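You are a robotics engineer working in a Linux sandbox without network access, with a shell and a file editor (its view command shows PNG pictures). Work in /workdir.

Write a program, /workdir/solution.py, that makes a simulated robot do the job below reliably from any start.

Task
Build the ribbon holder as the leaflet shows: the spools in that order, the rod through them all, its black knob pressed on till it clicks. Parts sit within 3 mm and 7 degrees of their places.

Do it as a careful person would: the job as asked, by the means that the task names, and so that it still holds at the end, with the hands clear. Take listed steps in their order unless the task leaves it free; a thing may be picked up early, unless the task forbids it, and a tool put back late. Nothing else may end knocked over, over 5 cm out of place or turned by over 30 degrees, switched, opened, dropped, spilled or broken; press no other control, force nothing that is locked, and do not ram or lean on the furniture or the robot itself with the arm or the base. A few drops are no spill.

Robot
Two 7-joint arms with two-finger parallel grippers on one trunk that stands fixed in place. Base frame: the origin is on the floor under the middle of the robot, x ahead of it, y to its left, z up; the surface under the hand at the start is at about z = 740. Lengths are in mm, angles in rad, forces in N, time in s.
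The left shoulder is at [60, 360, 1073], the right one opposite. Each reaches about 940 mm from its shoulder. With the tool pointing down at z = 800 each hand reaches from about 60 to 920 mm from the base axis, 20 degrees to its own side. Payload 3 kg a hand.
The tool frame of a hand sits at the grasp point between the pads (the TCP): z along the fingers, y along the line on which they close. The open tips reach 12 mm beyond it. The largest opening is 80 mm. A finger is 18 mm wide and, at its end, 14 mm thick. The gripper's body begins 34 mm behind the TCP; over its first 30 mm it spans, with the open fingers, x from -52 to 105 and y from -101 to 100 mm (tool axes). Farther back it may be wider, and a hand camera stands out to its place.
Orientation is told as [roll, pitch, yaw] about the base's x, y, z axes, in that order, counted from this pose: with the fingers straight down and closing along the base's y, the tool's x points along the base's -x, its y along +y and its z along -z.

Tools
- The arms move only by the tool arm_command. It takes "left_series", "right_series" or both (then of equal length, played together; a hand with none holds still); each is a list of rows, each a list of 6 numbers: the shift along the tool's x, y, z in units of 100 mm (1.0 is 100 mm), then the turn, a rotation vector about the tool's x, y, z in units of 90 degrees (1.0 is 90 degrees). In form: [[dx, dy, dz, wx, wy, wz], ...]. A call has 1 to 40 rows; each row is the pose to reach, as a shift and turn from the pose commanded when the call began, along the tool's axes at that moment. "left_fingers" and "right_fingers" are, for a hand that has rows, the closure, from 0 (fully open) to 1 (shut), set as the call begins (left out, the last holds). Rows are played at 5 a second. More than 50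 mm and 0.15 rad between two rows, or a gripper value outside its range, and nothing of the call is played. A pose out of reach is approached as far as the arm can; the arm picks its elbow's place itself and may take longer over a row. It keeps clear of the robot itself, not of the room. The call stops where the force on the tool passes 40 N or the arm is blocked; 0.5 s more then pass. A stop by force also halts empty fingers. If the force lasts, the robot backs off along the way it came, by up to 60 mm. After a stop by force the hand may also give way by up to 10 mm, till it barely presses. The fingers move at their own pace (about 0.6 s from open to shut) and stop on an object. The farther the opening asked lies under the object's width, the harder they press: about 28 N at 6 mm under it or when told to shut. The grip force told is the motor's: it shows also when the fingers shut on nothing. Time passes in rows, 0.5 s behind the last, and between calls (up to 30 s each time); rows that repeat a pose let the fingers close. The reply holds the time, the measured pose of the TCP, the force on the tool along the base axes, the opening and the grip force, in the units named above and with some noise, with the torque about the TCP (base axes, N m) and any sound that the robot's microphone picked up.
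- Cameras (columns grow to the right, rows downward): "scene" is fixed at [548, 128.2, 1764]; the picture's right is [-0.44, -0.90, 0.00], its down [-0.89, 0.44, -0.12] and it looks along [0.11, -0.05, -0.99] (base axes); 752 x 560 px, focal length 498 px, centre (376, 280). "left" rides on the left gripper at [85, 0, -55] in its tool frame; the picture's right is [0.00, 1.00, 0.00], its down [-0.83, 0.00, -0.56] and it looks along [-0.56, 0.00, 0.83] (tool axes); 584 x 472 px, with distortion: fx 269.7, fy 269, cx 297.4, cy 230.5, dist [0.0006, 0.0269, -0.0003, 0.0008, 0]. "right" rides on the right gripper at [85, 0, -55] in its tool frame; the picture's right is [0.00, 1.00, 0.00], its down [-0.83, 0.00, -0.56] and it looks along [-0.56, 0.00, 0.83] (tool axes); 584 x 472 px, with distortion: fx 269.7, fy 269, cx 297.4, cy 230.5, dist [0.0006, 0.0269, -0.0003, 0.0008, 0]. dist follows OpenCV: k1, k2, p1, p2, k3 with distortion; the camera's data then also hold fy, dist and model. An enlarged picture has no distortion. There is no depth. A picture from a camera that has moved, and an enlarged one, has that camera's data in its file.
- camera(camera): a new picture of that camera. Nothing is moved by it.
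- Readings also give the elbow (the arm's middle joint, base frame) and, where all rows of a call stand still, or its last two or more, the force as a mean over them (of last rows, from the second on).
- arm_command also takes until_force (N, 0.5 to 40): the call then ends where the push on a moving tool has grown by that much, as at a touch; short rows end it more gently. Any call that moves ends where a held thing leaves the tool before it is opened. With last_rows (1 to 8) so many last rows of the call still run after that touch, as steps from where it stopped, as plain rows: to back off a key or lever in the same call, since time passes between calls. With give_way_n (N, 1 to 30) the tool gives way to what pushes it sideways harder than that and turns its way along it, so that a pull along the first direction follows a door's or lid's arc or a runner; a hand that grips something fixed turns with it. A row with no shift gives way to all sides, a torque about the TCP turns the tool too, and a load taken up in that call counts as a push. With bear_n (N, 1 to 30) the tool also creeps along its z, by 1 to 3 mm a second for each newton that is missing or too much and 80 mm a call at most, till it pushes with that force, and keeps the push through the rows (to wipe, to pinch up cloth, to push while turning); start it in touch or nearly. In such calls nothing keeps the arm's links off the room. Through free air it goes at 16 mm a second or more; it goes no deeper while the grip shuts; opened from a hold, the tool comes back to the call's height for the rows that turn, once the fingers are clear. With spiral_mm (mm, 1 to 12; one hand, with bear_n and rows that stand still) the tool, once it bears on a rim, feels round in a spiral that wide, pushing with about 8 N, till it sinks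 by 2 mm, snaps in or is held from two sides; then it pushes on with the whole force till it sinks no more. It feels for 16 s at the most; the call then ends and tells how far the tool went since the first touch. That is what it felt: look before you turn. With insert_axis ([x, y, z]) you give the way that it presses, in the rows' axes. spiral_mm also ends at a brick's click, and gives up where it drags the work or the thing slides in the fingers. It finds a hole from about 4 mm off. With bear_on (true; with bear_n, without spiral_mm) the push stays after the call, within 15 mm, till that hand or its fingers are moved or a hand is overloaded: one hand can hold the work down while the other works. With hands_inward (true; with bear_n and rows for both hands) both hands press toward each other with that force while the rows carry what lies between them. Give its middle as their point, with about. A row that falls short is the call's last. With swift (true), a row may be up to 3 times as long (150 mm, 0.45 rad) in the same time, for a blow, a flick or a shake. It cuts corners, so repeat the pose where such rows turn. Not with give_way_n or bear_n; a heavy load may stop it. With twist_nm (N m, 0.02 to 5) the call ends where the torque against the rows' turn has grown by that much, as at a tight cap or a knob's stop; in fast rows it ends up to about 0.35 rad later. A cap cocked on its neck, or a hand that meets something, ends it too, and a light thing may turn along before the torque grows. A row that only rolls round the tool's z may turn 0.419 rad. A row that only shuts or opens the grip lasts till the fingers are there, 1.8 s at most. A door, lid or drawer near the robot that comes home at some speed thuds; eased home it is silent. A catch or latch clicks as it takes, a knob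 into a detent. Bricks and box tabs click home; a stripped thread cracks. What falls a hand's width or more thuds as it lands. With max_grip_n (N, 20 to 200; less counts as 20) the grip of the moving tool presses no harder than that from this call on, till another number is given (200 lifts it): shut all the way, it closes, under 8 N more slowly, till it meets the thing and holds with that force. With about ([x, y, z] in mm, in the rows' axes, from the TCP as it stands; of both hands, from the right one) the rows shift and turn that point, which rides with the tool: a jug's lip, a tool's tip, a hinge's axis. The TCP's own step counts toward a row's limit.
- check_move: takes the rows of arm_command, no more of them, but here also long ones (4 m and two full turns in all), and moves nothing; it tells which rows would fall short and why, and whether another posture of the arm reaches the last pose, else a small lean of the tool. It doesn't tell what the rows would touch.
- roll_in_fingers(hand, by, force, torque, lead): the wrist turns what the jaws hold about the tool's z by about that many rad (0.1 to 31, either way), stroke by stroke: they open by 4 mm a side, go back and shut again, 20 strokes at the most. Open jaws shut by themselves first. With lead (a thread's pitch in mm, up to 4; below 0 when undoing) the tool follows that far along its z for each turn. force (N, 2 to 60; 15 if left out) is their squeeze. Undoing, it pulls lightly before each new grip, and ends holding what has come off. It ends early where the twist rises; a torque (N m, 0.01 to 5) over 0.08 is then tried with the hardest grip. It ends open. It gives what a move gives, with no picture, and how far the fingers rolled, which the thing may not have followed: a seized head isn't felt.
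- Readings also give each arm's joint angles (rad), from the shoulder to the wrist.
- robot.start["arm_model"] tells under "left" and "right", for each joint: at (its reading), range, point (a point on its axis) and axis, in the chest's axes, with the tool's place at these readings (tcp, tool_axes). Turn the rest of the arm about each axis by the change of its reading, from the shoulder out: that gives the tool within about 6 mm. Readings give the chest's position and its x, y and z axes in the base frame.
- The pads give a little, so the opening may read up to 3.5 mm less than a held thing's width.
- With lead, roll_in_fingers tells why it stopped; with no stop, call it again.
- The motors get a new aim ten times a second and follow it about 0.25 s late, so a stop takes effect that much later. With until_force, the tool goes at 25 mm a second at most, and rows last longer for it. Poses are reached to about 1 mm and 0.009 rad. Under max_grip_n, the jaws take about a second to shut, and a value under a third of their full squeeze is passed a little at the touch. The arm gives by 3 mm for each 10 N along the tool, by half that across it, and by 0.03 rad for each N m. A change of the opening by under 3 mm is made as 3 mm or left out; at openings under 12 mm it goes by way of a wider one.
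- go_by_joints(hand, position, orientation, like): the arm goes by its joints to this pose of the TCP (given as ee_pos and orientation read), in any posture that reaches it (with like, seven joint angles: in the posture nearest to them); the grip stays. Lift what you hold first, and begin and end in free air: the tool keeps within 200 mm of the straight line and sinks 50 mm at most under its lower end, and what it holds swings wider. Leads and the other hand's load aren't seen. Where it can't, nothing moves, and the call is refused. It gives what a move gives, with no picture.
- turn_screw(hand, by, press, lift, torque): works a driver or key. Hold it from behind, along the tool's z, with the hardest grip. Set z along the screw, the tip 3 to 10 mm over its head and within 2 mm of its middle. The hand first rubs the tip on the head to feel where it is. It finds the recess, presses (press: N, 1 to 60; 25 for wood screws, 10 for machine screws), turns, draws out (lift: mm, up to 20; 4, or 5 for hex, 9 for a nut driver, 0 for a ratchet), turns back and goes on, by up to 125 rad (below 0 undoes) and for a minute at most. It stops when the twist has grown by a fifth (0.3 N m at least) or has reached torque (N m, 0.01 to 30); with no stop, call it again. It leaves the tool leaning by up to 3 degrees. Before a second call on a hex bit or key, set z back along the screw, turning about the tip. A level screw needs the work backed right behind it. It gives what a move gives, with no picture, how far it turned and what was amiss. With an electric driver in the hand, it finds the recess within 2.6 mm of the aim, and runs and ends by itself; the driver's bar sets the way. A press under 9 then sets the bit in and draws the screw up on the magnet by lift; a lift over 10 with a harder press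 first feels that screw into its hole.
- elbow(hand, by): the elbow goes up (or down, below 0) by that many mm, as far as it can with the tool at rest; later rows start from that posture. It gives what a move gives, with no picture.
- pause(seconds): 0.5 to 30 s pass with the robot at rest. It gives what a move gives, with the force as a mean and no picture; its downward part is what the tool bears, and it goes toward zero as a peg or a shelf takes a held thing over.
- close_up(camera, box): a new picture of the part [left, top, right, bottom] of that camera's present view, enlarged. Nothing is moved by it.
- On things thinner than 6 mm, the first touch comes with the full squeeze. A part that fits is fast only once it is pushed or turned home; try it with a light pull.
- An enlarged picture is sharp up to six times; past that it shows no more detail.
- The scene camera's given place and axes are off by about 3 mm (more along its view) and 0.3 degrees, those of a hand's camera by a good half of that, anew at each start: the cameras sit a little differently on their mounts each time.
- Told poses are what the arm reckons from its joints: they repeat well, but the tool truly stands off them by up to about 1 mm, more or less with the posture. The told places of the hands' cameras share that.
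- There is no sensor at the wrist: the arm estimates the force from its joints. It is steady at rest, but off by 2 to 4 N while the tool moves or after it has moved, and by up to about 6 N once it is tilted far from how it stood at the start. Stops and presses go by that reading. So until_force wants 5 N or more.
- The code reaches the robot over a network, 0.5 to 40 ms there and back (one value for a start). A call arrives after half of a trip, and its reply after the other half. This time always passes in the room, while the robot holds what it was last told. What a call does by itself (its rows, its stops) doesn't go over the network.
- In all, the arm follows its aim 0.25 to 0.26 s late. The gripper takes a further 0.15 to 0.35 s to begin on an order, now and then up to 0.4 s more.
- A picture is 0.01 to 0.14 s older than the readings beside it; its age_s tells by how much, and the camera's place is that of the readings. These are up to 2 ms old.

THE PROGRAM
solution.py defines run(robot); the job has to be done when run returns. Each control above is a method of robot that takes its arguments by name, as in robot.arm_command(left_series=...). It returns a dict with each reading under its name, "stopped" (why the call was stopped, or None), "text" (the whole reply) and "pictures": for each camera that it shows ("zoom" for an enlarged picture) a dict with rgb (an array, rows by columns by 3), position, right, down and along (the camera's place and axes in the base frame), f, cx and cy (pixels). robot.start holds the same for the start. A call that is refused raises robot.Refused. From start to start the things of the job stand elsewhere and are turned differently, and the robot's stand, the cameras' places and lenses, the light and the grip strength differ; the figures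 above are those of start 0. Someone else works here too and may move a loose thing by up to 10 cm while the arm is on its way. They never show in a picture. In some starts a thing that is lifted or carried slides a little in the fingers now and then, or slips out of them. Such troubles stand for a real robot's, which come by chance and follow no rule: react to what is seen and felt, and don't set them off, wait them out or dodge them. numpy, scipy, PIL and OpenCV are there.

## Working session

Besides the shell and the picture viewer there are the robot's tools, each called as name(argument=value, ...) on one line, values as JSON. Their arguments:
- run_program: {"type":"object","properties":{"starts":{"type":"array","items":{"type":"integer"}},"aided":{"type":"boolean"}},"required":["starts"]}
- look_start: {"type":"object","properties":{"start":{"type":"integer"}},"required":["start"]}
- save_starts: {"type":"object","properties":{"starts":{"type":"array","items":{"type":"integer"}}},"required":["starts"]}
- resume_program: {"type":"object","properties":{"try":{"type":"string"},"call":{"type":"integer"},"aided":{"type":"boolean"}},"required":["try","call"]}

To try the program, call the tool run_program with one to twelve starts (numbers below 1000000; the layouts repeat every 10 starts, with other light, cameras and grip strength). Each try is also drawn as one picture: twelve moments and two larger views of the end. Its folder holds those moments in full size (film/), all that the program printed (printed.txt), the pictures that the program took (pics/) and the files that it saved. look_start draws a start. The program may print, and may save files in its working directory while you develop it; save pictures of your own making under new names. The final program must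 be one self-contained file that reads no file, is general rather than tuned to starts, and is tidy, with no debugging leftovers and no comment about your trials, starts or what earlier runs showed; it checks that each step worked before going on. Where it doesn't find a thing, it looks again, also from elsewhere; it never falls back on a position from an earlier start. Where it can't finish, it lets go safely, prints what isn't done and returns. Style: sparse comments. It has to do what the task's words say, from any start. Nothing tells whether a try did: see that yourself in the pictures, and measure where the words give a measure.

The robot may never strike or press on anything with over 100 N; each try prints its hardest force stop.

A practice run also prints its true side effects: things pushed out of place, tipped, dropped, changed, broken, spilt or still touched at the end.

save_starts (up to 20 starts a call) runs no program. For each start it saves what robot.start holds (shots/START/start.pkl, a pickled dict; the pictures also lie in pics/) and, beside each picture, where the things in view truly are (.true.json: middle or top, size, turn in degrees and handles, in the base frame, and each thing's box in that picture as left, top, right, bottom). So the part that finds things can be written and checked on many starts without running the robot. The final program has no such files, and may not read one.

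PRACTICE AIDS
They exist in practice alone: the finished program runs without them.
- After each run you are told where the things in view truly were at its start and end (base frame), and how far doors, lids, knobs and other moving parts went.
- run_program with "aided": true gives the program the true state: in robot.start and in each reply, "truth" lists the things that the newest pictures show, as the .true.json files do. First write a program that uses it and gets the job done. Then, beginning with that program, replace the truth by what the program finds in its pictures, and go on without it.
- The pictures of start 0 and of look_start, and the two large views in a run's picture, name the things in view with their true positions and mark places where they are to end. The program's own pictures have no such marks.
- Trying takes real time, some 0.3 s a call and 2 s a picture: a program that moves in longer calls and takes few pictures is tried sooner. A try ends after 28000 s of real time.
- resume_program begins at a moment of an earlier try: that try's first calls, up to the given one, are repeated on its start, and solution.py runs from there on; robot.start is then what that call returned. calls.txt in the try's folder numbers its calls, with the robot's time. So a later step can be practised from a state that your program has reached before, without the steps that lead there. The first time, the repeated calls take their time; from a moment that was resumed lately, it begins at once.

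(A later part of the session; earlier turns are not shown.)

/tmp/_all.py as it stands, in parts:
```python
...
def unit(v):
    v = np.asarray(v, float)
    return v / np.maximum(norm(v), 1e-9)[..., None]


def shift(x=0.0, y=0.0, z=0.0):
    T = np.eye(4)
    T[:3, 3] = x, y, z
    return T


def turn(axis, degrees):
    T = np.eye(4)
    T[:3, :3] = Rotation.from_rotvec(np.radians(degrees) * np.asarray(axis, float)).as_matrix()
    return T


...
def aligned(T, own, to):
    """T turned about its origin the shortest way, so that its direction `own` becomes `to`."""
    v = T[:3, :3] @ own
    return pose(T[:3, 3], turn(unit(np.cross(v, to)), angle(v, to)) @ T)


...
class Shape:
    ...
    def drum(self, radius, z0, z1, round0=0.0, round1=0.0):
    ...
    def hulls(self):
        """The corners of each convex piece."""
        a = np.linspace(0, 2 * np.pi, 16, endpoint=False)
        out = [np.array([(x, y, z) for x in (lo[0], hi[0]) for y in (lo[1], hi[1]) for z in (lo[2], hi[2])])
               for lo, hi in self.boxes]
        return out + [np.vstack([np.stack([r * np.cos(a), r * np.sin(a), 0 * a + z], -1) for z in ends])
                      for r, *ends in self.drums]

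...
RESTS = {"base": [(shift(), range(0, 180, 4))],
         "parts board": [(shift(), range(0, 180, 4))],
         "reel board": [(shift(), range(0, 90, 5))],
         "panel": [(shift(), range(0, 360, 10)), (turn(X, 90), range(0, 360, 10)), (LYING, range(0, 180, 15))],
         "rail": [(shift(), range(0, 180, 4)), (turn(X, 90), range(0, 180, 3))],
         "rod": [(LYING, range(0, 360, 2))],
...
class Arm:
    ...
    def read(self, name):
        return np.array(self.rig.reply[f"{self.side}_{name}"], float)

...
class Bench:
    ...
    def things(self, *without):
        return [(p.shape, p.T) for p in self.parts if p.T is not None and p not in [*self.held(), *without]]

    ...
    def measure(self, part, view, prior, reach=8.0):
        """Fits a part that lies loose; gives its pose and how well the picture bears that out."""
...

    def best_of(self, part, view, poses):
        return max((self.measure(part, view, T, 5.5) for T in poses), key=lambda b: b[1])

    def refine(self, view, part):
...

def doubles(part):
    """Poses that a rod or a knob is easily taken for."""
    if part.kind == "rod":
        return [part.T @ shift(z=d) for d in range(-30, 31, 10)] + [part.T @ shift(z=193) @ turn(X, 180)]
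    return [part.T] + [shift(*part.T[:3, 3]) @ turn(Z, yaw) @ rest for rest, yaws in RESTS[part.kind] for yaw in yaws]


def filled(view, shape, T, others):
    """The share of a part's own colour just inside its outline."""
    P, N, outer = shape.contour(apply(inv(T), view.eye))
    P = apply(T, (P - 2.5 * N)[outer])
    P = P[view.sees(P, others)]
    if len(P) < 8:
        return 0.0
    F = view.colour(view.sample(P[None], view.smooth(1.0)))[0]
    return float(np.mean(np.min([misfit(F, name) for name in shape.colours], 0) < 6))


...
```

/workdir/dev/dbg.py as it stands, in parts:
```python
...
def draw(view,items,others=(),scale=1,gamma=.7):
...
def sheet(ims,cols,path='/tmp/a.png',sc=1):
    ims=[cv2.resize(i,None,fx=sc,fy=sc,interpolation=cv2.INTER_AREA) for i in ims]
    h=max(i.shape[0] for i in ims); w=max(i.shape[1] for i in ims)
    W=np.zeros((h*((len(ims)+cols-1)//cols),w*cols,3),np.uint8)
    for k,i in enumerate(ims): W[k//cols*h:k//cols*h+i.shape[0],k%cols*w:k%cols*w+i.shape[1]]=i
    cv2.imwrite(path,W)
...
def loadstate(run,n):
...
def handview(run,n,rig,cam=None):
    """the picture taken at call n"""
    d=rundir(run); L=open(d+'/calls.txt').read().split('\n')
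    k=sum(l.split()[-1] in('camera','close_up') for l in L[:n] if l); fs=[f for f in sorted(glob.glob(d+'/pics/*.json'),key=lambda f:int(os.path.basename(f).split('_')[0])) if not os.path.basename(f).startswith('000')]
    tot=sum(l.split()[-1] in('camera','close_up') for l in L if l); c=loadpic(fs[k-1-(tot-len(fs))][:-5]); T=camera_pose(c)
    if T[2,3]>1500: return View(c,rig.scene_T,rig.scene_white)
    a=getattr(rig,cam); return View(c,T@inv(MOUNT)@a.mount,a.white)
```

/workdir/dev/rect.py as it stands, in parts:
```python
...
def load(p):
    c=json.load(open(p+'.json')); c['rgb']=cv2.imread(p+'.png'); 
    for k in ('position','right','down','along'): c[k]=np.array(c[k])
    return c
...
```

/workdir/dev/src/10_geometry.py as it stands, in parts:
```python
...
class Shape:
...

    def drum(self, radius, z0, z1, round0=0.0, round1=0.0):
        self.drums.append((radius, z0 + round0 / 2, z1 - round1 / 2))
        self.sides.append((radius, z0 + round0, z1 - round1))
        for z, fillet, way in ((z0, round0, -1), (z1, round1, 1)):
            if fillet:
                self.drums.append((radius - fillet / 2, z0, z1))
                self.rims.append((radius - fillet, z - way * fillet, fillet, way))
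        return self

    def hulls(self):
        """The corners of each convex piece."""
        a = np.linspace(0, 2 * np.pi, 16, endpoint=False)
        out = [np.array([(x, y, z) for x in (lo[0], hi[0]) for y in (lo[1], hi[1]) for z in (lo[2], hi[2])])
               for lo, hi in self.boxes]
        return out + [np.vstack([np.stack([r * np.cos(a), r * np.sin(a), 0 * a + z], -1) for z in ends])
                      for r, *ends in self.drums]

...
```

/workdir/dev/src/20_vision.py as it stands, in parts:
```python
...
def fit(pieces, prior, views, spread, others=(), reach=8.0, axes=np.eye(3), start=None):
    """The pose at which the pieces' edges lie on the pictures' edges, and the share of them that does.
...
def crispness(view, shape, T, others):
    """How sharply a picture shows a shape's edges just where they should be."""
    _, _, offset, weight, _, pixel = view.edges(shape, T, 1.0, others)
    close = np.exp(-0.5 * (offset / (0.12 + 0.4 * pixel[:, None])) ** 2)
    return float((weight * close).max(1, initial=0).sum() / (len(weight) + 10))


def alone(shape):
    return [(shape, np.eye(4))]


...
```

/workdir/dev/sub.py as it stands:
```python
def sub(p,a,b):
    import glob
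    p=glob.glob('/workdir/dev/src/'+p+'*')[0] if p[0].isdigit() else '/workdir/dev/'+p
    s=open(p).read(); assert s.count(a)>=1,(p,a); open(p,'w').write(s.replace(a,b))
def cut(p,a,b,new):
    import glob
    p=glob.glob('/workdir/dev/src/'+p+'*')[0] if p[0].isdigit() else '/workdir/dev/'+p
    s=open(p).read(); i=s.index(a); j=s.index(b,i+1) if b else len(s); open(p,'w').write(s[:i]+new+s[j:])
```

```bash
cd /workdir; cat dev/dbg.py dev/lg.sh dev/sub.py; cat /tmp/k.py; ls; ls tries 2>/dev/null | tail -20; nproc; free -g
```

```text
import os, glob, json, pickle, sys, time
_src=''.join(open(f).read() for f in sorted(glob.glob('/workdir/dev/src/*.py')))
open('/tmp/_all.py','w').write(_src)
exec(compile(_src,'/tmp/_all.py','exec'))
np.set_printoptions(precision=2,suppress=True,linewidth=160)
def loadpic(p):
    c=json.load(open(p+'.json')); c['rgb']=cv2.imread(p+'.png')[...,::-1].copy(); return c
def runview(run,n):
    d=glob.glob(f'/workdir/runs/{run:03d}_*')[0]
    p=glob.glob(f'{d}/pics/{n:03d}_*.png')[0][:-4]; c=loadpic(p)
    cam='scene' if c['position'][2]>1500 else ('left' if run==5 else 'right')
    return View(c,camera_pose(c),white_of(loadpic(f'{d}/pics/000_{cam}')['rgb']))
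def draw(view,items,others=(),scale=1,gamma=.7):
    im=(255*(view.rgb[...,::-1]/255)**gamma).astype(np.uint8); im=cv2.resize(im,None,fx=scale,fy=scale,interpolation=cv2.INTER_CUBIC)
    for shape,T in items:
        P,N,o=shape.contour(apply(inv(T),view.eye)); P=apply(T,P)
        if not len(P): continue
        k=view.sees(P,others)
        for uv,oo in zip((view.project(P[k])+.5)*scale-.5,o[k]):
            cv2.circle(im,(int(uv[0]*16),int(uv[1]*16)),16,(255,0,255) if oo else (255,255,0),-1,cv2.LINE_AA,4)
    return im
def sheet(ims,cols,path='/tmp/a.png',sc=1):
    ims=[cv2.resize(i,None,fx=sc,fy=sc,interpolation=cv2.INTER_AREA) for i in ims]
    h=max(i.shape[0] for i in ims); w=max(i.shape[1] for i in ims)
    W=np.zeros((h*((len(ims)+cols-1)//cols),w*cols,3),np.uint8)
    for k,i in enumerate(ims): W[k//cols*h:k//cols*h+i.shape[0],k%cols*w:k%cols*w+i.shape[1]]=i
    cv2.imwrite(path,W)
def pp(T): return '%s %s'%(T[:3,3],Rotation.from_matrix(T[:3,:3]).as_euler('xyz',degrees=True))
def truthT(t,kind):
    c=np.array(t['centre'])
    return c
KIND={'ribbon holder base':'base','end panel':'panel','spool rod':'rod','top rail':'rail','rod knob':'knob','holder parts board':'parts board','reel board':'reel board','satin ribbon spool':'spool'}
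def shotview(n):
    c=loadpic(f'/workdir/shots/{n}/pics/000_scene'); st=pickle.load(open(f'/workdir/shots/{n}/start.pkl','rb'))
    class R: start=st
    rig=Rig(R)
    return View(c,camera_pose(c),white_of(c['rgb']),rig.left.blockers()+rig.right.blockers()), json.load(open(f'/workdir/shots/{n}/pics/000_scene.true.json'))['things'],rig
class FakeRig(Rig):
    def view(self,arm=None,points=None): return self.v
def shotbench(n):
    v,tr,rig=shotview(n); rig.__class__=FakeRig; rig.v=v
    b=Bench(rig); miss=b.survey(v); return b,v,tr,miss
def loadstate(run,n):
    import gzip
    st=pickle.load(gzip.open(rundir(run)+f'/st{n:03d}.pkl'))
    class R: start=st['start']
    rig=Rig(R); b=Bench(rig); B=Builder(rig,b)
    for p,(T,built,place) in zip(b.boards+b.parts,st['parts']): p.T,p.built,p.place=T,built,place
    b.top,b.clutter,b.ground,B.site=st['top'],st['clutter'],st['ground'],st['site']
    b.cradles, b.seen = st.get('cradles'), st.get('seen', st['top'].copy())
    for a,(m,w) in zip(rig.arms,st['arms']): a.mount,a.white=m,w
    rig.scene_T,rig.scene_white=st['scene']
    return B,b,rig
def ft(T): return '%d,%d,%d y%d t%d'%(*T[:3,3],wrap(heading(T[:3,1])-90),tilt_of(T))
def desc(g): return '%s%.1f(%s > %s)'%(g.arm.side[0],g.cost,ft(g.source@g.grasp),ft(g.goal@g.grasp))

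def rundir(run):
    a,_,b=str(run).partition('_'); return glob.glob('/workdir/runs/%03d_start%s'%(int(a),b or '*'))[0]
def handview(run,n,rig,cam=None):
    """the picture taken at call n"""
    d=rundir(run); L=open(d+'/calls.txt').read().split('\n')
    k=sum(l.split()[-1] in('camera','close_up') for l in L[:n] if l); fs=[f for f in sorted(glob.glob(d+'/pics/*.json'),key=lambda f:int(os.path.basename(f).split('_')[0])) if not os.path.basename(f).startswith('000')]
    tot=sum(l.split()[-1] in('camera','close_up') for l in L if l); c=loadpic(fs[k-1-(tot-len(fs))][:-5]); T=camera_pose(c)
    if T[2,3]>1500: return View(c,rig.scene_T,rig.scene_white)
    a=getattr(rig,cam); return View(c,T@inv(MOUNT)@a.mount,a.white)
#!/bin/bash
# lg.sh RUN [from-line] : condensed log
f=$(ls /workdir/runs/$(printf %03d ${1%_*})_start$([[ $1 == *_* ]] && echo ${1#*_} || echo "*")/log.txt)
grep -v "noreach\| base 0.[89]\| base 1.0\|look .* 0.[89]\|free short \[ *-\?0\.[0-9]* *-\?0\.[0-9]* *-\?0\.\|grip 0.[89].*moved \[ *-\?[01]\.[0-9]* *-\?[01]\.[0-9]* *-\?[01]\.\|it sank and" $f | tail -n +${2:-1} | sed 's/  */ /g' | cut -c1-${3:-125}
def sub(p,a,b):
    import glob
    p=glob.glob('/workdir/dev/src/'+p+'*')[0] if p[0].isdigit() else '/workdir/dev/'+p
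    s=open(p).read(); assert s.count(a)>=1,(p,a); open(p,'w').write(s.replace(a,b))
def cut(p,a,b,new):
    import glob
    p=glob.glob('/workdir/dev/src/'+p+'*')[0] if p[0].isdigit() else '/workdir/dev/'+p
    s=open(p).read(); i=s.index(a); j=s.index(b,i+1) if b else len(s); open(p,'w').write(s[:i]+new+s[j:])
exec(open('dev/dbg.py').read())
ims=[]
for run,st,n,cam,p in (('28_103',256,263,'left',(645,-290,758)),('28_103',282,293,'right',(645,-290,758)),('28_103',453,578,'left',(592,365,750)),('28_103',627,619,'left',(657,276,750)),('28_103',627,639,'left',(648,275,750)),('28_101',337,401,'left',(610,117,750))):
    B,b,rig=loadstate(run,st); v=handview(run,n,rig,cam); k=b.knob; k.T=shift(*p)
    t=time.time(); res=[]
    for T in doubles(k):
        T=fit(alone(k.shape),T,[v],np.array([8,8,8,3,3,15]),b.things(k),8)[0]
        T,s=fit(alone(k.shape),T,[v],np.array([8,8,8,3,3,15]),b.things(k),2)
        res.append((T,s,crispness(v,k.shape,T,b.things(k))))
    print(n,'%.1fs'%(time.time()-t),np.array([r[1] for r in res])); print('        ',np.array([r[2] for r in res]))
    T,s,c=max(res,key=lambda r:r[2]); print('   ',T[:3,3],T[:3,2]); ims.append(draw(v,[(k.shape,T)],gamma=.5))
sheet(ims,3,sc=.8)
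__pycache__
dev
pics
runs
shots
solution.py
start0
2
               total        used        free      shared  buff/cache   available
Mem:               3           0           3           0           0           3
Swap:              0           0           0
```

```bash
cd /workdir; python3 - <<'E'
import cv2,numpy as np
ims=[cv2.imread(f'shots/{n}/pics/000_scene.png') for n in range(101,111)]
ims=[cv2.putText(i[0:430,40:700].copy(),str(101+k),(10,30),0,1,(0,0,255),2) for k,i in enumerate(ims)]
ims+= [ims[0]*0]*2
W=np.vstack([np.hstack(ims[r*3:r*3+3]) for r in range(4)])
cv2.imwrite('/tmp/a.png',W)
E
```

```text
(no output)
```

View /tmp/a.png

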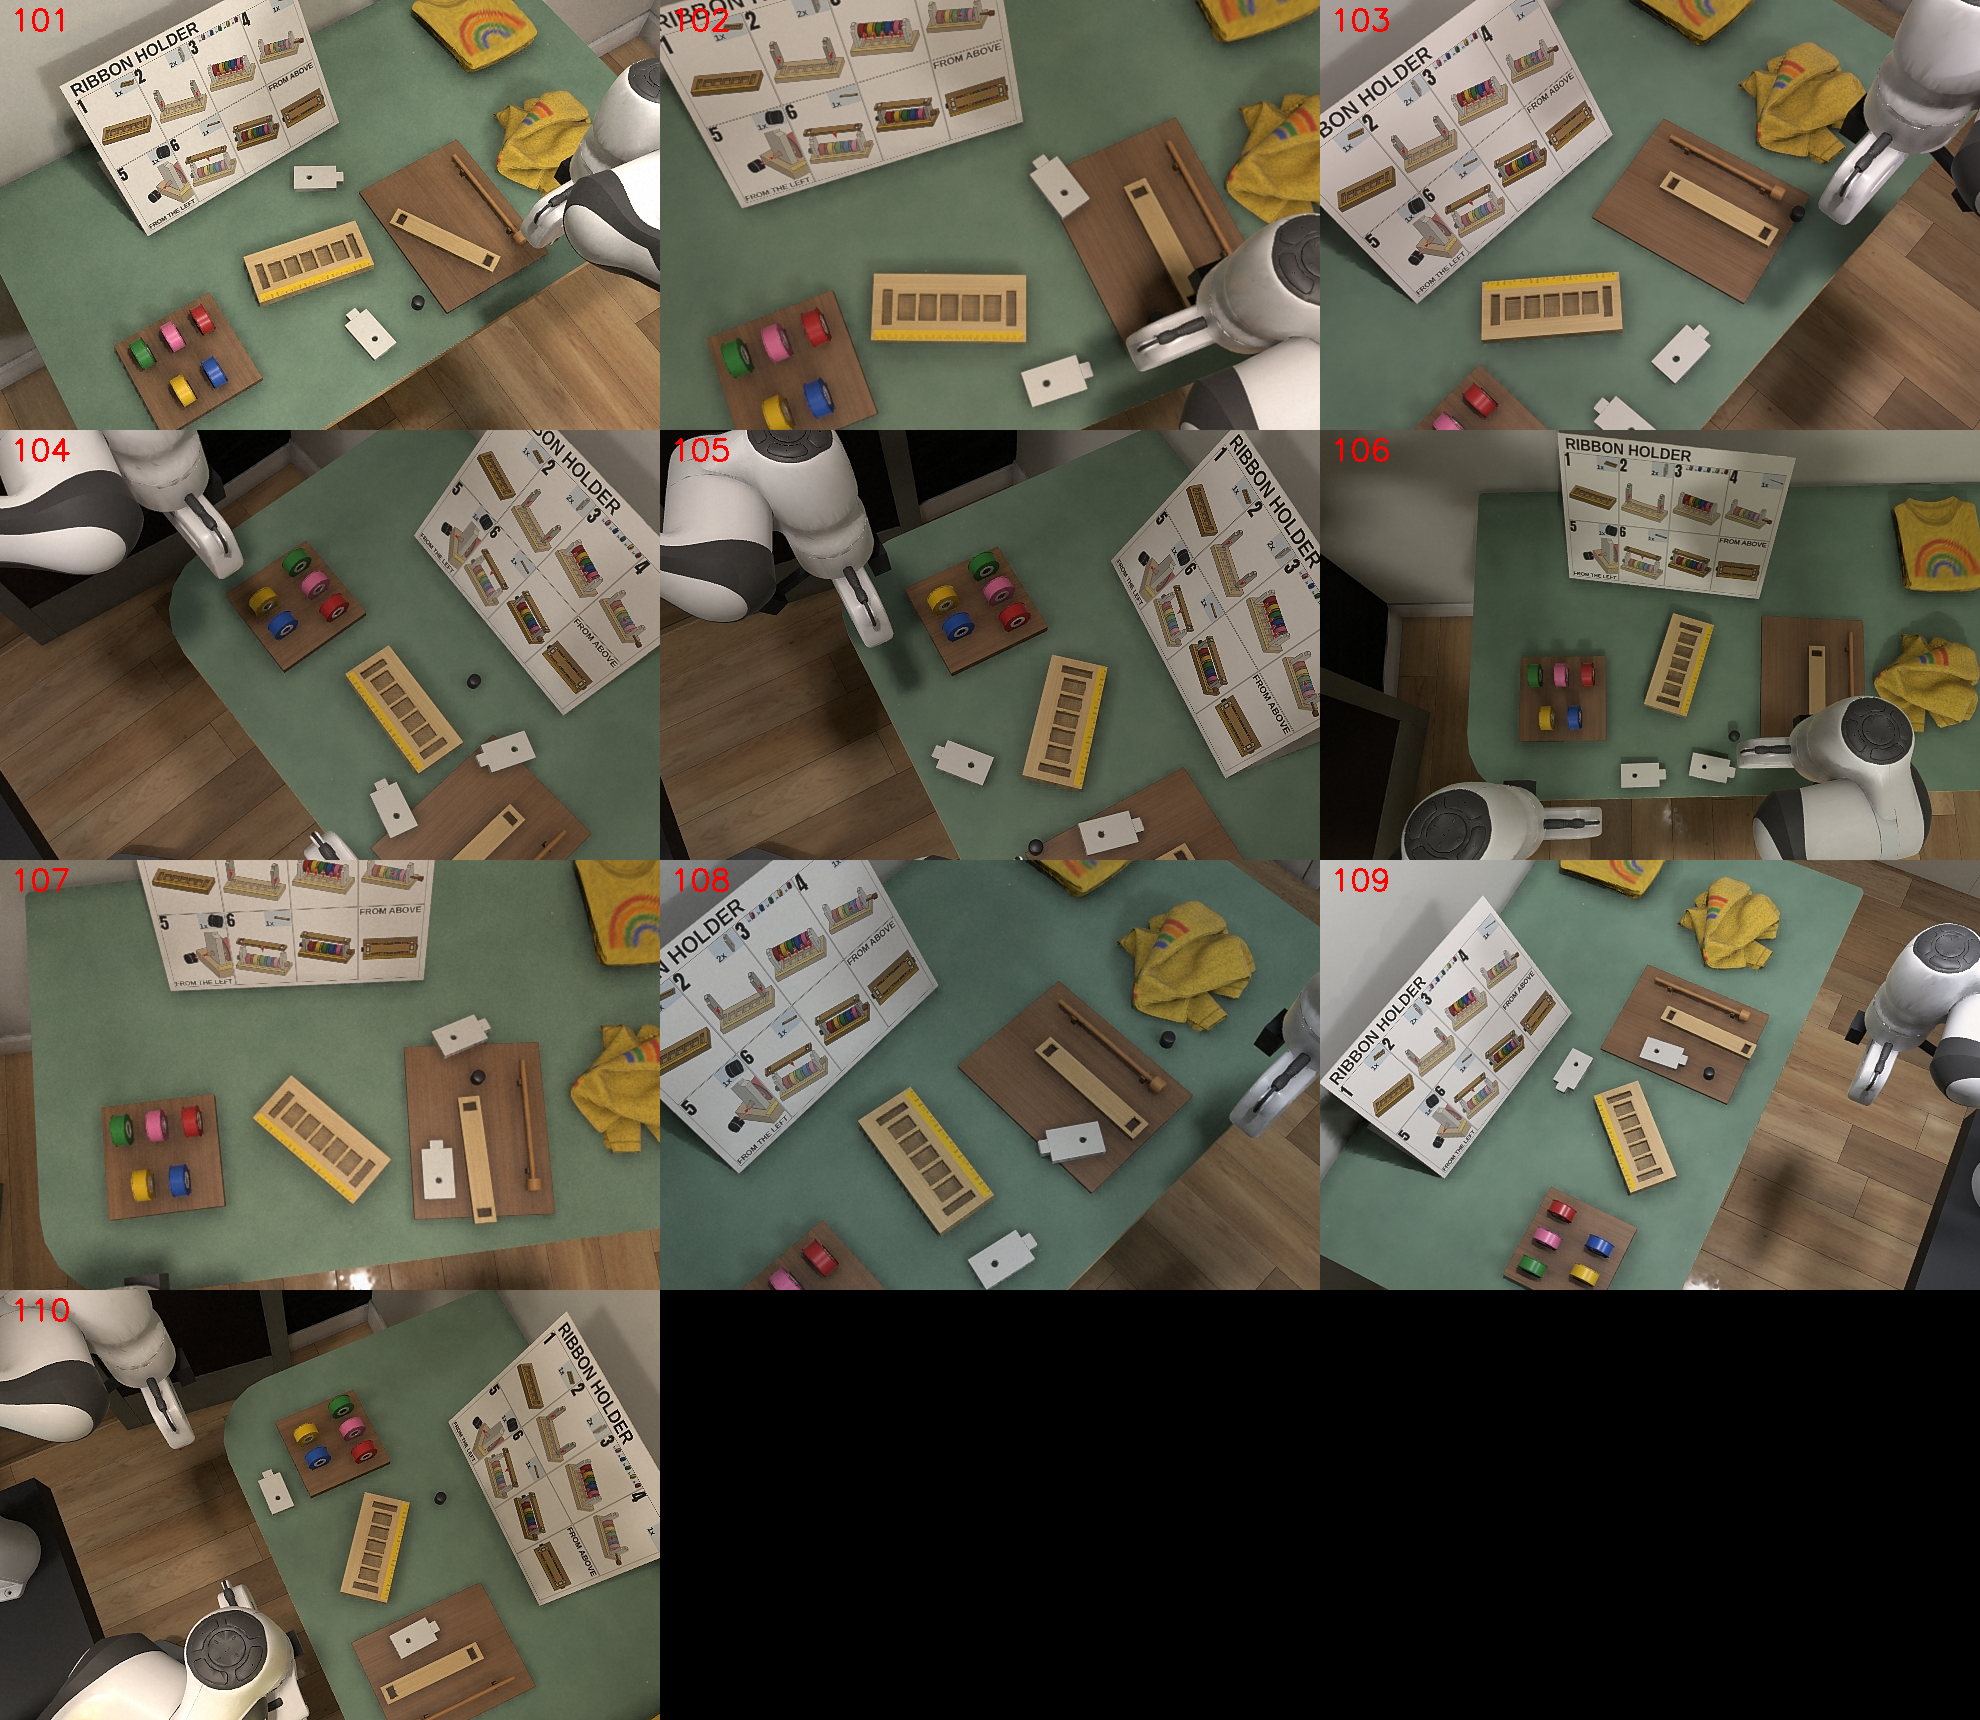

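```bash
cd /workdir; grep -h "picked" runs/028*/log.txt | awk '{n=$3; if($3=="first"||$3=="second")n="panel"; if($4=="spool")n="spool"; print n,$NF}' | sort | uniq -c | awk '{printf "%s:%s(%s) ",$2,$3,$1}'; echo; grep -h "picked knob" runs/028*/log.txt | sed 's/  */ /g' | cut -c1-150; ls runs | tail -15
```

```text
base:w34.4(1) base:w34.6(3) base:w34.7(1) base:w34.8(2) base:w34.9(1) base:w37.4(1) knob:w19.6(2) knob:w20.7(1) knob:w20.8(1) knob:w21.0(11) knob:w21.1(2) knob:w21.5(1) panel:w47.0(6) panel:w47.1(1) panel:w47.2(7) panel:w47.3(3) panel:w47.4(6) rod:w20.4(1) rod:w20.6(3) rod:w20.7(1) spool:w48.6(1) spool:w48.7(2) spool:w48.8(4) spool:w48.9(4) spool:w49.0(8) spool:w49.2(12) spool:w49.3(3) top:w33.0(2) top:w33.2(2) top:w33.3(1) 
345 picked knob right c0.6 [ 633.5 -277.8 756.5] y90.4 t-15.9 -> [615.6 227.2 757.2] y60.4 t-15.9 w21.0
365 picked knob left c2.9 [619.7 227.7 756.3] y-0.6 t48.1 -> [632. -2.5 781.4] y-89.8 t-42.1 w21.0
410 picked knob left c1.1 [608.7 123.9 755.9] y102.6 t21.8 -> [632.5 -2.4 779.3] y90.3 t21.8 w21.0
448 picked knob left c1.1 [610. 124.5 756. ] y100.4 t21.9 -> [632.5 -0.8 779.2] y90.3 t22.1 w21.0
486 picked knob left c1.1 [612.2 127.2 755.7] y98.9 t21.7 -> [632.5 1.8 778.9] y90.3 t22.0 w21.0
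524 picked knob left c1.1 [612.5 126.6 755.9] y96.0 t21.6 -> [632.4 2.4 779.1] y90.3 t22.0 w21.0
330 picked knob right c5.1 [ 640.8 -294.5 763.9] y179.8 t28.7 -> [616.5 -50. 762.2] y149.8 t36.3 w21.0
385 picked knob right c4.4 [ 631.7 -299.1 759.7] y8.9 t7.3 -> [618.6 -57.3 761.1] y74.9 t-28.1 w21.0
403 picked knob left c1.7 [626.5 -43.8 758.2] y-12.0 t-20.6 -> [656.1 173.5 781. ] y109.8 t34.2 w19.6
461 picked knob left c1.2 [625.9 -42.6 762.4] y-15.2 t-12.6 -> [655.4 177.7 781.8] y110.1 t30.2 w19.6
586 picked knob left c3.0 [594. 359.1 758.3] y-60.3 t48.0 -> [657. 178.5 780.7] y-70.1 t-42.0 w21.0
243 picked knob right c4.8 [891.7 -98.8 757.2] y-165.1 t32.0 -> [796.8 61.1 757.3] y-165.1 t32.0 w20.7
262 picked knob left c3.2 [804.6 62.4 756.6] y44.7 t-28.1 -> [630.3 107. 779.7] y89.5 t61.8 w21.0
313 picked knob right c0.7 [ 700.1 -498.6 755.2] y-59.9 t-8.5 -> [608.8 126.3 757.4] y-15.0 t-12.0 w21.1
333 picked knob left c3.1 [606.6 126.9 756.5] y-89.9 t-28.0 -> [627.7 37.2 778.7] y90.2 t61.9 w21.5
303 picked knob right c0.6 [ 668.9 -324.4 763.3] y89.9 t-15.8 -> [617.3 226.7 756. ] y59.9 t-15.8 w21.0
322 picked knob left c2.7 [620.3 227.4 757.6] y0.2 t48.2 -> [630.3 -15.6 780.7] y-90.1 t-42.0 w20.8
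361 picked knob left c3.1 [607.8 56.3 757.1] y-89.4 t-28.5 -> [631.1 -11.3 780.9] y89.7 t62.1 w21.1
025_start2
025_start3
026_start10
027_start10
028_start101
028_start102
028_start103
028_start104
028_start105
028_start106
028_start107
028_start108
028_start109
029_start109
031_start109
```

```bash
cd /workdir; cp -r dev/src dev/src_bak_$(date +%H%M); python3 - <<'E'
exec(open('dev/sub.py').read())
# ---- bench: attitude
sub('35','''    def best_of(self, part, view, poses):
        return max((self.measure(part, view, T, 5.5) for T in poses), key=lambda b: b[1])
''','''    def examine(self, part, view):
        """Like `measure`, but weighs the poses that a rod or a knob is easily taken for."""
        if part is self.rod:
            poses = [part.T @ shift(z=d) for d in range(-30, 31, 10)] + [part.T @ shift(z=193) @ turn(X, 180)]
            return max((self.measure(part, view, T) for T in poses), key=lambda b: b[1])
        if part is not self.knob:
            return self.measure(part, view, part.T, 11)
        others, found = self.things(part), []
        poses = [shift(*part.T[:3, 3]) @ turn(Z, yaw) @ rest for rest, yaws in RESTS["knob"] for yaw in yaws]
        for T in poses:
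            for reach in (8, 2):
                T = fit(alone(part.shape), T, [view], np.array([8, 8, 8, 3, 3, 15]), others, reach)[0]
            found.append((crispness(view, part.shape, T, others) + 0.08 * (T[2, 2] > 0.9), T))
        T = max(found, key=lambda f: f[0])[1]
        return self.measure(part, view, aligned(T, Z, unit(np.round(T[2, 2]) * Z + (abs(T[2, 2]) < 0.5) * T[:3, 2] * (X + Y))), 4)
''')
cut('35','def doubles(part):','def filled(','')
E
cat > /tmp/k.py <<'E'
exec(open('dev/dbg.py').read())
ims=[]
for run,st,n,cam,p in (('28_103',256,263,'left',(645,-290,758)),('28_103',282,293,'right',(645,-290,758)),('28_103',453,578,'left',(592,365,750)),('28_103',627,619,'left',(657,276,750)),('28_103',627,639,'left',(648,275,750)),('28_101',337,401,'left',(610,117,750))):
    B,b,rig=loadstate(run,st); v=handview(run,n,rig,cam); k=b.knob; k.T=shift(*p)
    t=time.time(); T,s=b.examine(k,v)
    print(n,'%.1fs'%(time.time()-t),T[:3,3],T[:3,2],s, v.eye, v.f); ims.append(draw(v,[(k.shape,T)],gamma=.5))
sheet(ims,3,sc=.8)
E
python3 /tmp/k.py
```

```text
263 1.6s [ 646.74 -295.41  755.08] [ 0.04 -0.04  1.  ] 0.6640490278042419 [ 569.21 -216.62  836.35] 1211.9
293 1.4s [ 644.1  -291.54  750.07] [ 0. -0.  1.] 0.8914788582085631 [ 658.39 -299.79  925.  ] 1617.6
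578 1.4s [590.35 364.92 750.08] [-0. -0.  1.] 0.8979138123347199 [ 587.83  282.68 1121.9 ] 1609.8
619 1.6s [651.32 279.91 762.12] [ 0.14 -0.2  -0.97] 0.867741935483871 [ 593.    359.1  1098.53] 1626.0
639 1.5s [646.24 276.58 758.31] [0.28 0.12 0.95] 0.8250000000000001 [719.05 296.05 972.39] 1607.1
401 1.9s [608.89 118.65 751.08] [-0.26  0.96  0.  ] 0.9373303748234114 [609.46 217.71 836.45] 1406.8
```

View /tmp/a.png

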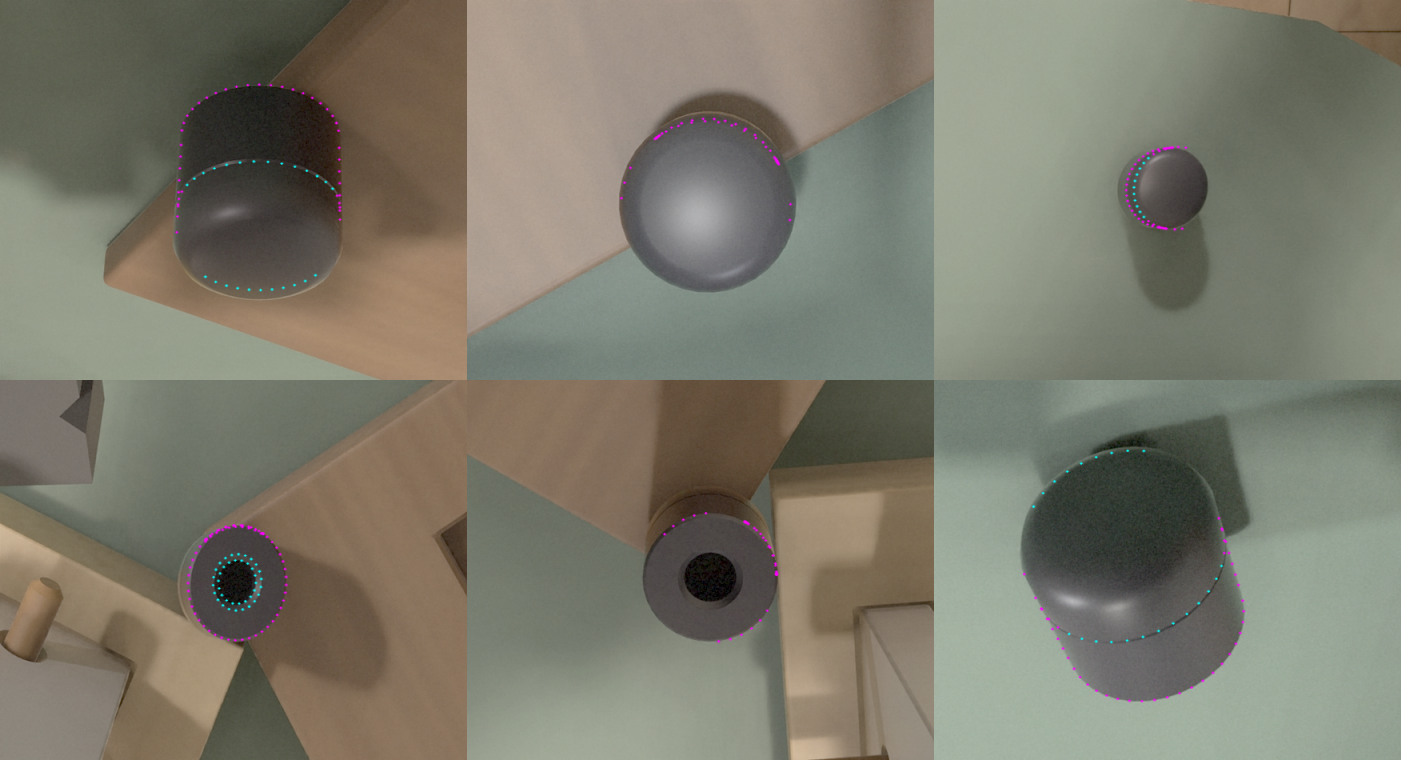

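```bash
cd /workdir; python3 - <<'E'
import json
for n in (103,105):
    for t in json.load(open(f'shots/{n}/pics/000_scene.true.json'))['things']:
        if 'knob' in t['name'] or 'parts board' in t['name']: print(n,{k:v for k,v in t.items() if k!='box'})
E
cat runs/028_start103/log.txt | sed -n '/press_knob/,$p' | grep -v noreach | sed 's/  */ /g' | cut -c1-130 | tail -32
```

```text
103 {'name': 'rod knob', 'centre': [645.0, -290.0, 758.0], 'size': [22.0, 22.0, 20.0], 'yaw': 105.0, 'tilt': 0, 'foot_top_z': [748.0, 768.0]}
103 {'name': 'holder parts board', 'centre': [770.0, -204.0, 752.0], 'size': [220.0, 280.0, 24.0], 'yaw': -80.0, 'tilt': 0, 'foot_top_z': [740.0, 764.0]}
105 {'name': 'rod knob', 'centre': [645.0, -196.0, 758.0], 'size': [22.0, 22.0, 20.0], 'yaw': 44.0, 'tilt': 0, 'foot_top_z': [748.0, 768.0]}
105 {'name': 'holder parts board', 'centre': [768.0, -304.0, 752.0], 'size': [220.0, 280.0, 24.0], 'yaw': -90.0, 'tilt': 0, 'foot_top_z': [740.0, 764.0]}
597 base 0.46 [689. 78.3 754.9] moved [-4.8 2.5 3.9] [ 0. -0. 0.]
601 feel left free short [-0.2 0. -0.1] F [-1.8 1.3 1.5]
608 TROUBLE in press_knob the knob did not click
608 == recover wall 1600
613 grip 0.74 [564.3 392.7 787.2] moved [ 4. -2.9 -2.4] [-2.3 -2.4 -0. ]
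615 feel left free short [ 0.3 -0.1 -0. ] F [-0.1 1.6 0.5]
616 SOUND heard: thud
619 find knob [656.8 275.6 750.1] [0. 0. 1.]
619 look knob 0.59 [655.3 276.8 752.9] moved [ 1.3 -1.2 1.9] [-3.9 6.6 8.1]
626 find reel board [753.7 341.1 748.4] [ 0.2 1. -0. ]
627 base 0.52 [690.7 72.3 750.2] moved [ 1.8 -6. -0.8] [-0. -0. 0.4]
627 == press_knob wall 1647
627 restage knob 
627 drag knob
630 look knob 0.35 [662.2 281.1 753.2] moved [5.5 5.5 3.1] [ 2.7 -14.2 -0.2]
633 feel left hit short [ 0.8 -0.5 49.2] F [-1.8 1.1 1. ]
639 find knob [645.2 274.2 751. ] [-0.4 0.9 -0. ]
639 look knob 0.84 [645.2 274.2 751. ] moved [0. 0.1 0. ] [-0. -0. -0.4]
639 restage knob 
639 drag knob
642 STOP stopped in row 1 (left hand): the force on the tool passed its limit at 55 N (the readings
642 TROUBLE in drag the left arm stopped on its way: stopped in row 1 (left hand): the force on the tool passed its limit at 55 N 
642 == recover wall 1693
647 base 0.51 [690.9 72.3 750.2] moved [ 0.2 0.1 -0.8] [-0. -0. -0.]
647 == press_knob wall 1703
647 restage knob 
647 drag knob
649 STOP stopped in row 30 (left hand): the force on the tool passed its limit at 40 N (the reading
649 TROUBLE in drag the left arm stopped on its way: stopped in row 30 (left hand): the force on the tool passed its limit at 40 N
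649 == recover wall 1717
655 base 0.52 [690.9 72.3 750.2] moved [-0. -0.1 -0.8] [-0. -0. 0.]
655 END wall 1730
```

```bash
cd /workdir; python3 - <<'E'
exec(open('dev/sub.py').read())
cut('10','    def drum(self','    def hulls(','''    def drum(self, radius, z0, z1, round0=0.0, round1=0.0):
        self.drums.append((radius, z0 + round0 * (round0 > 1), z1 - round1 * (round1 > 1)))
        self.sides.append((radius, z0 + round0, z1 - round1))
        for z, fillet, way in ((z0, round0, -1), (z1, round1, 1)):
            if fillet:
                self.rims.append((radius - fillet, z - way * fillet, fillet, way))
            for a in np.radians((25, 55, 90) if fillet > 1 else ()):
                ends = sorted(((z0 + z1) / 2, z - way * fillet * (1 - np.sin(a))))
                self.drums.append((radius - fillet * (1 - np.cos(a)), *ends))
        return self

''')
sub('35',"found.append((crispness(view, part.shape, T, others) + 0.08 * (T[2, 2] > 0.9), T))","found.append((crispness(view, part.shape, T, others) + 0.08 * (T[2, 2] > 0.9), T))\n        print(np.array([f[0] for f in found]))")
E
python3 /tmp/k.py
```

```text
[0.4  0.11 0.16 0.14 0.14 0.2  0.18 0.16 0.17 0.13 0.12 0.18 0.18 0.17]
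263 1.4s [ 644.94 -293.54  757.71] [-0.01  0.01  1.  ] 0.7203760290375991 [ 569.21 -216.62  836.35] 1211.9
[0.61 0.17 0.14 0.16 0.16 0.14 0.17 0.14 0.17 0.18 0.16 0.2  0.21 0.38]
293 1.2s [ 644.1  -291.62  750.04] [ 0. -0.  1.] 0.9383099547593008 [ 658.39 -299.79  925.  ] 1617.6
[0.57 0.18 0.19 0.18 0.2  0.21 0.15 0.24 0.26 0.23 0.25 0.23 0.19 0.4 ]
578 1.2s [590.46 362.52 749.92] [-0.  0.  1.] 0.9456936824008444 [ 587.83  282.68 1121.9 ] 1609.8
[0.52 0.17 0.16 0.22 0.2  0.19 0.24 0.19 0.15 0.21 0.19 0.23 0.21 0.57]
619 1.2s [651.29 279.94 762.32] [ 0.14 -0.2  -0.97] 0.86875 [ 593.    359.1  1098.53] 1626.0
[0.45 0.18 0.18 0.19 0.2  0.14 0.2  0.25 0.23 0.19 0.22 0.2  0.19 0.43]
639 1.3s [647.58 277.57 758.51] [-0.05 -0.02  1.  ] 0.6554253691081143 [719.05 296.05 972.39] 1607.1
[0.24 0.1  0.13 0.11 0.19 0.21 0.12 0.15 0.16 0.42 0.42 0.41 0.41 0.18]
401 1.3s [608.88 118.54 751.01] [-0.27  0.96  0.  ] 0.881831294092637 [609.46 217.71 836.45] 1406.8
```

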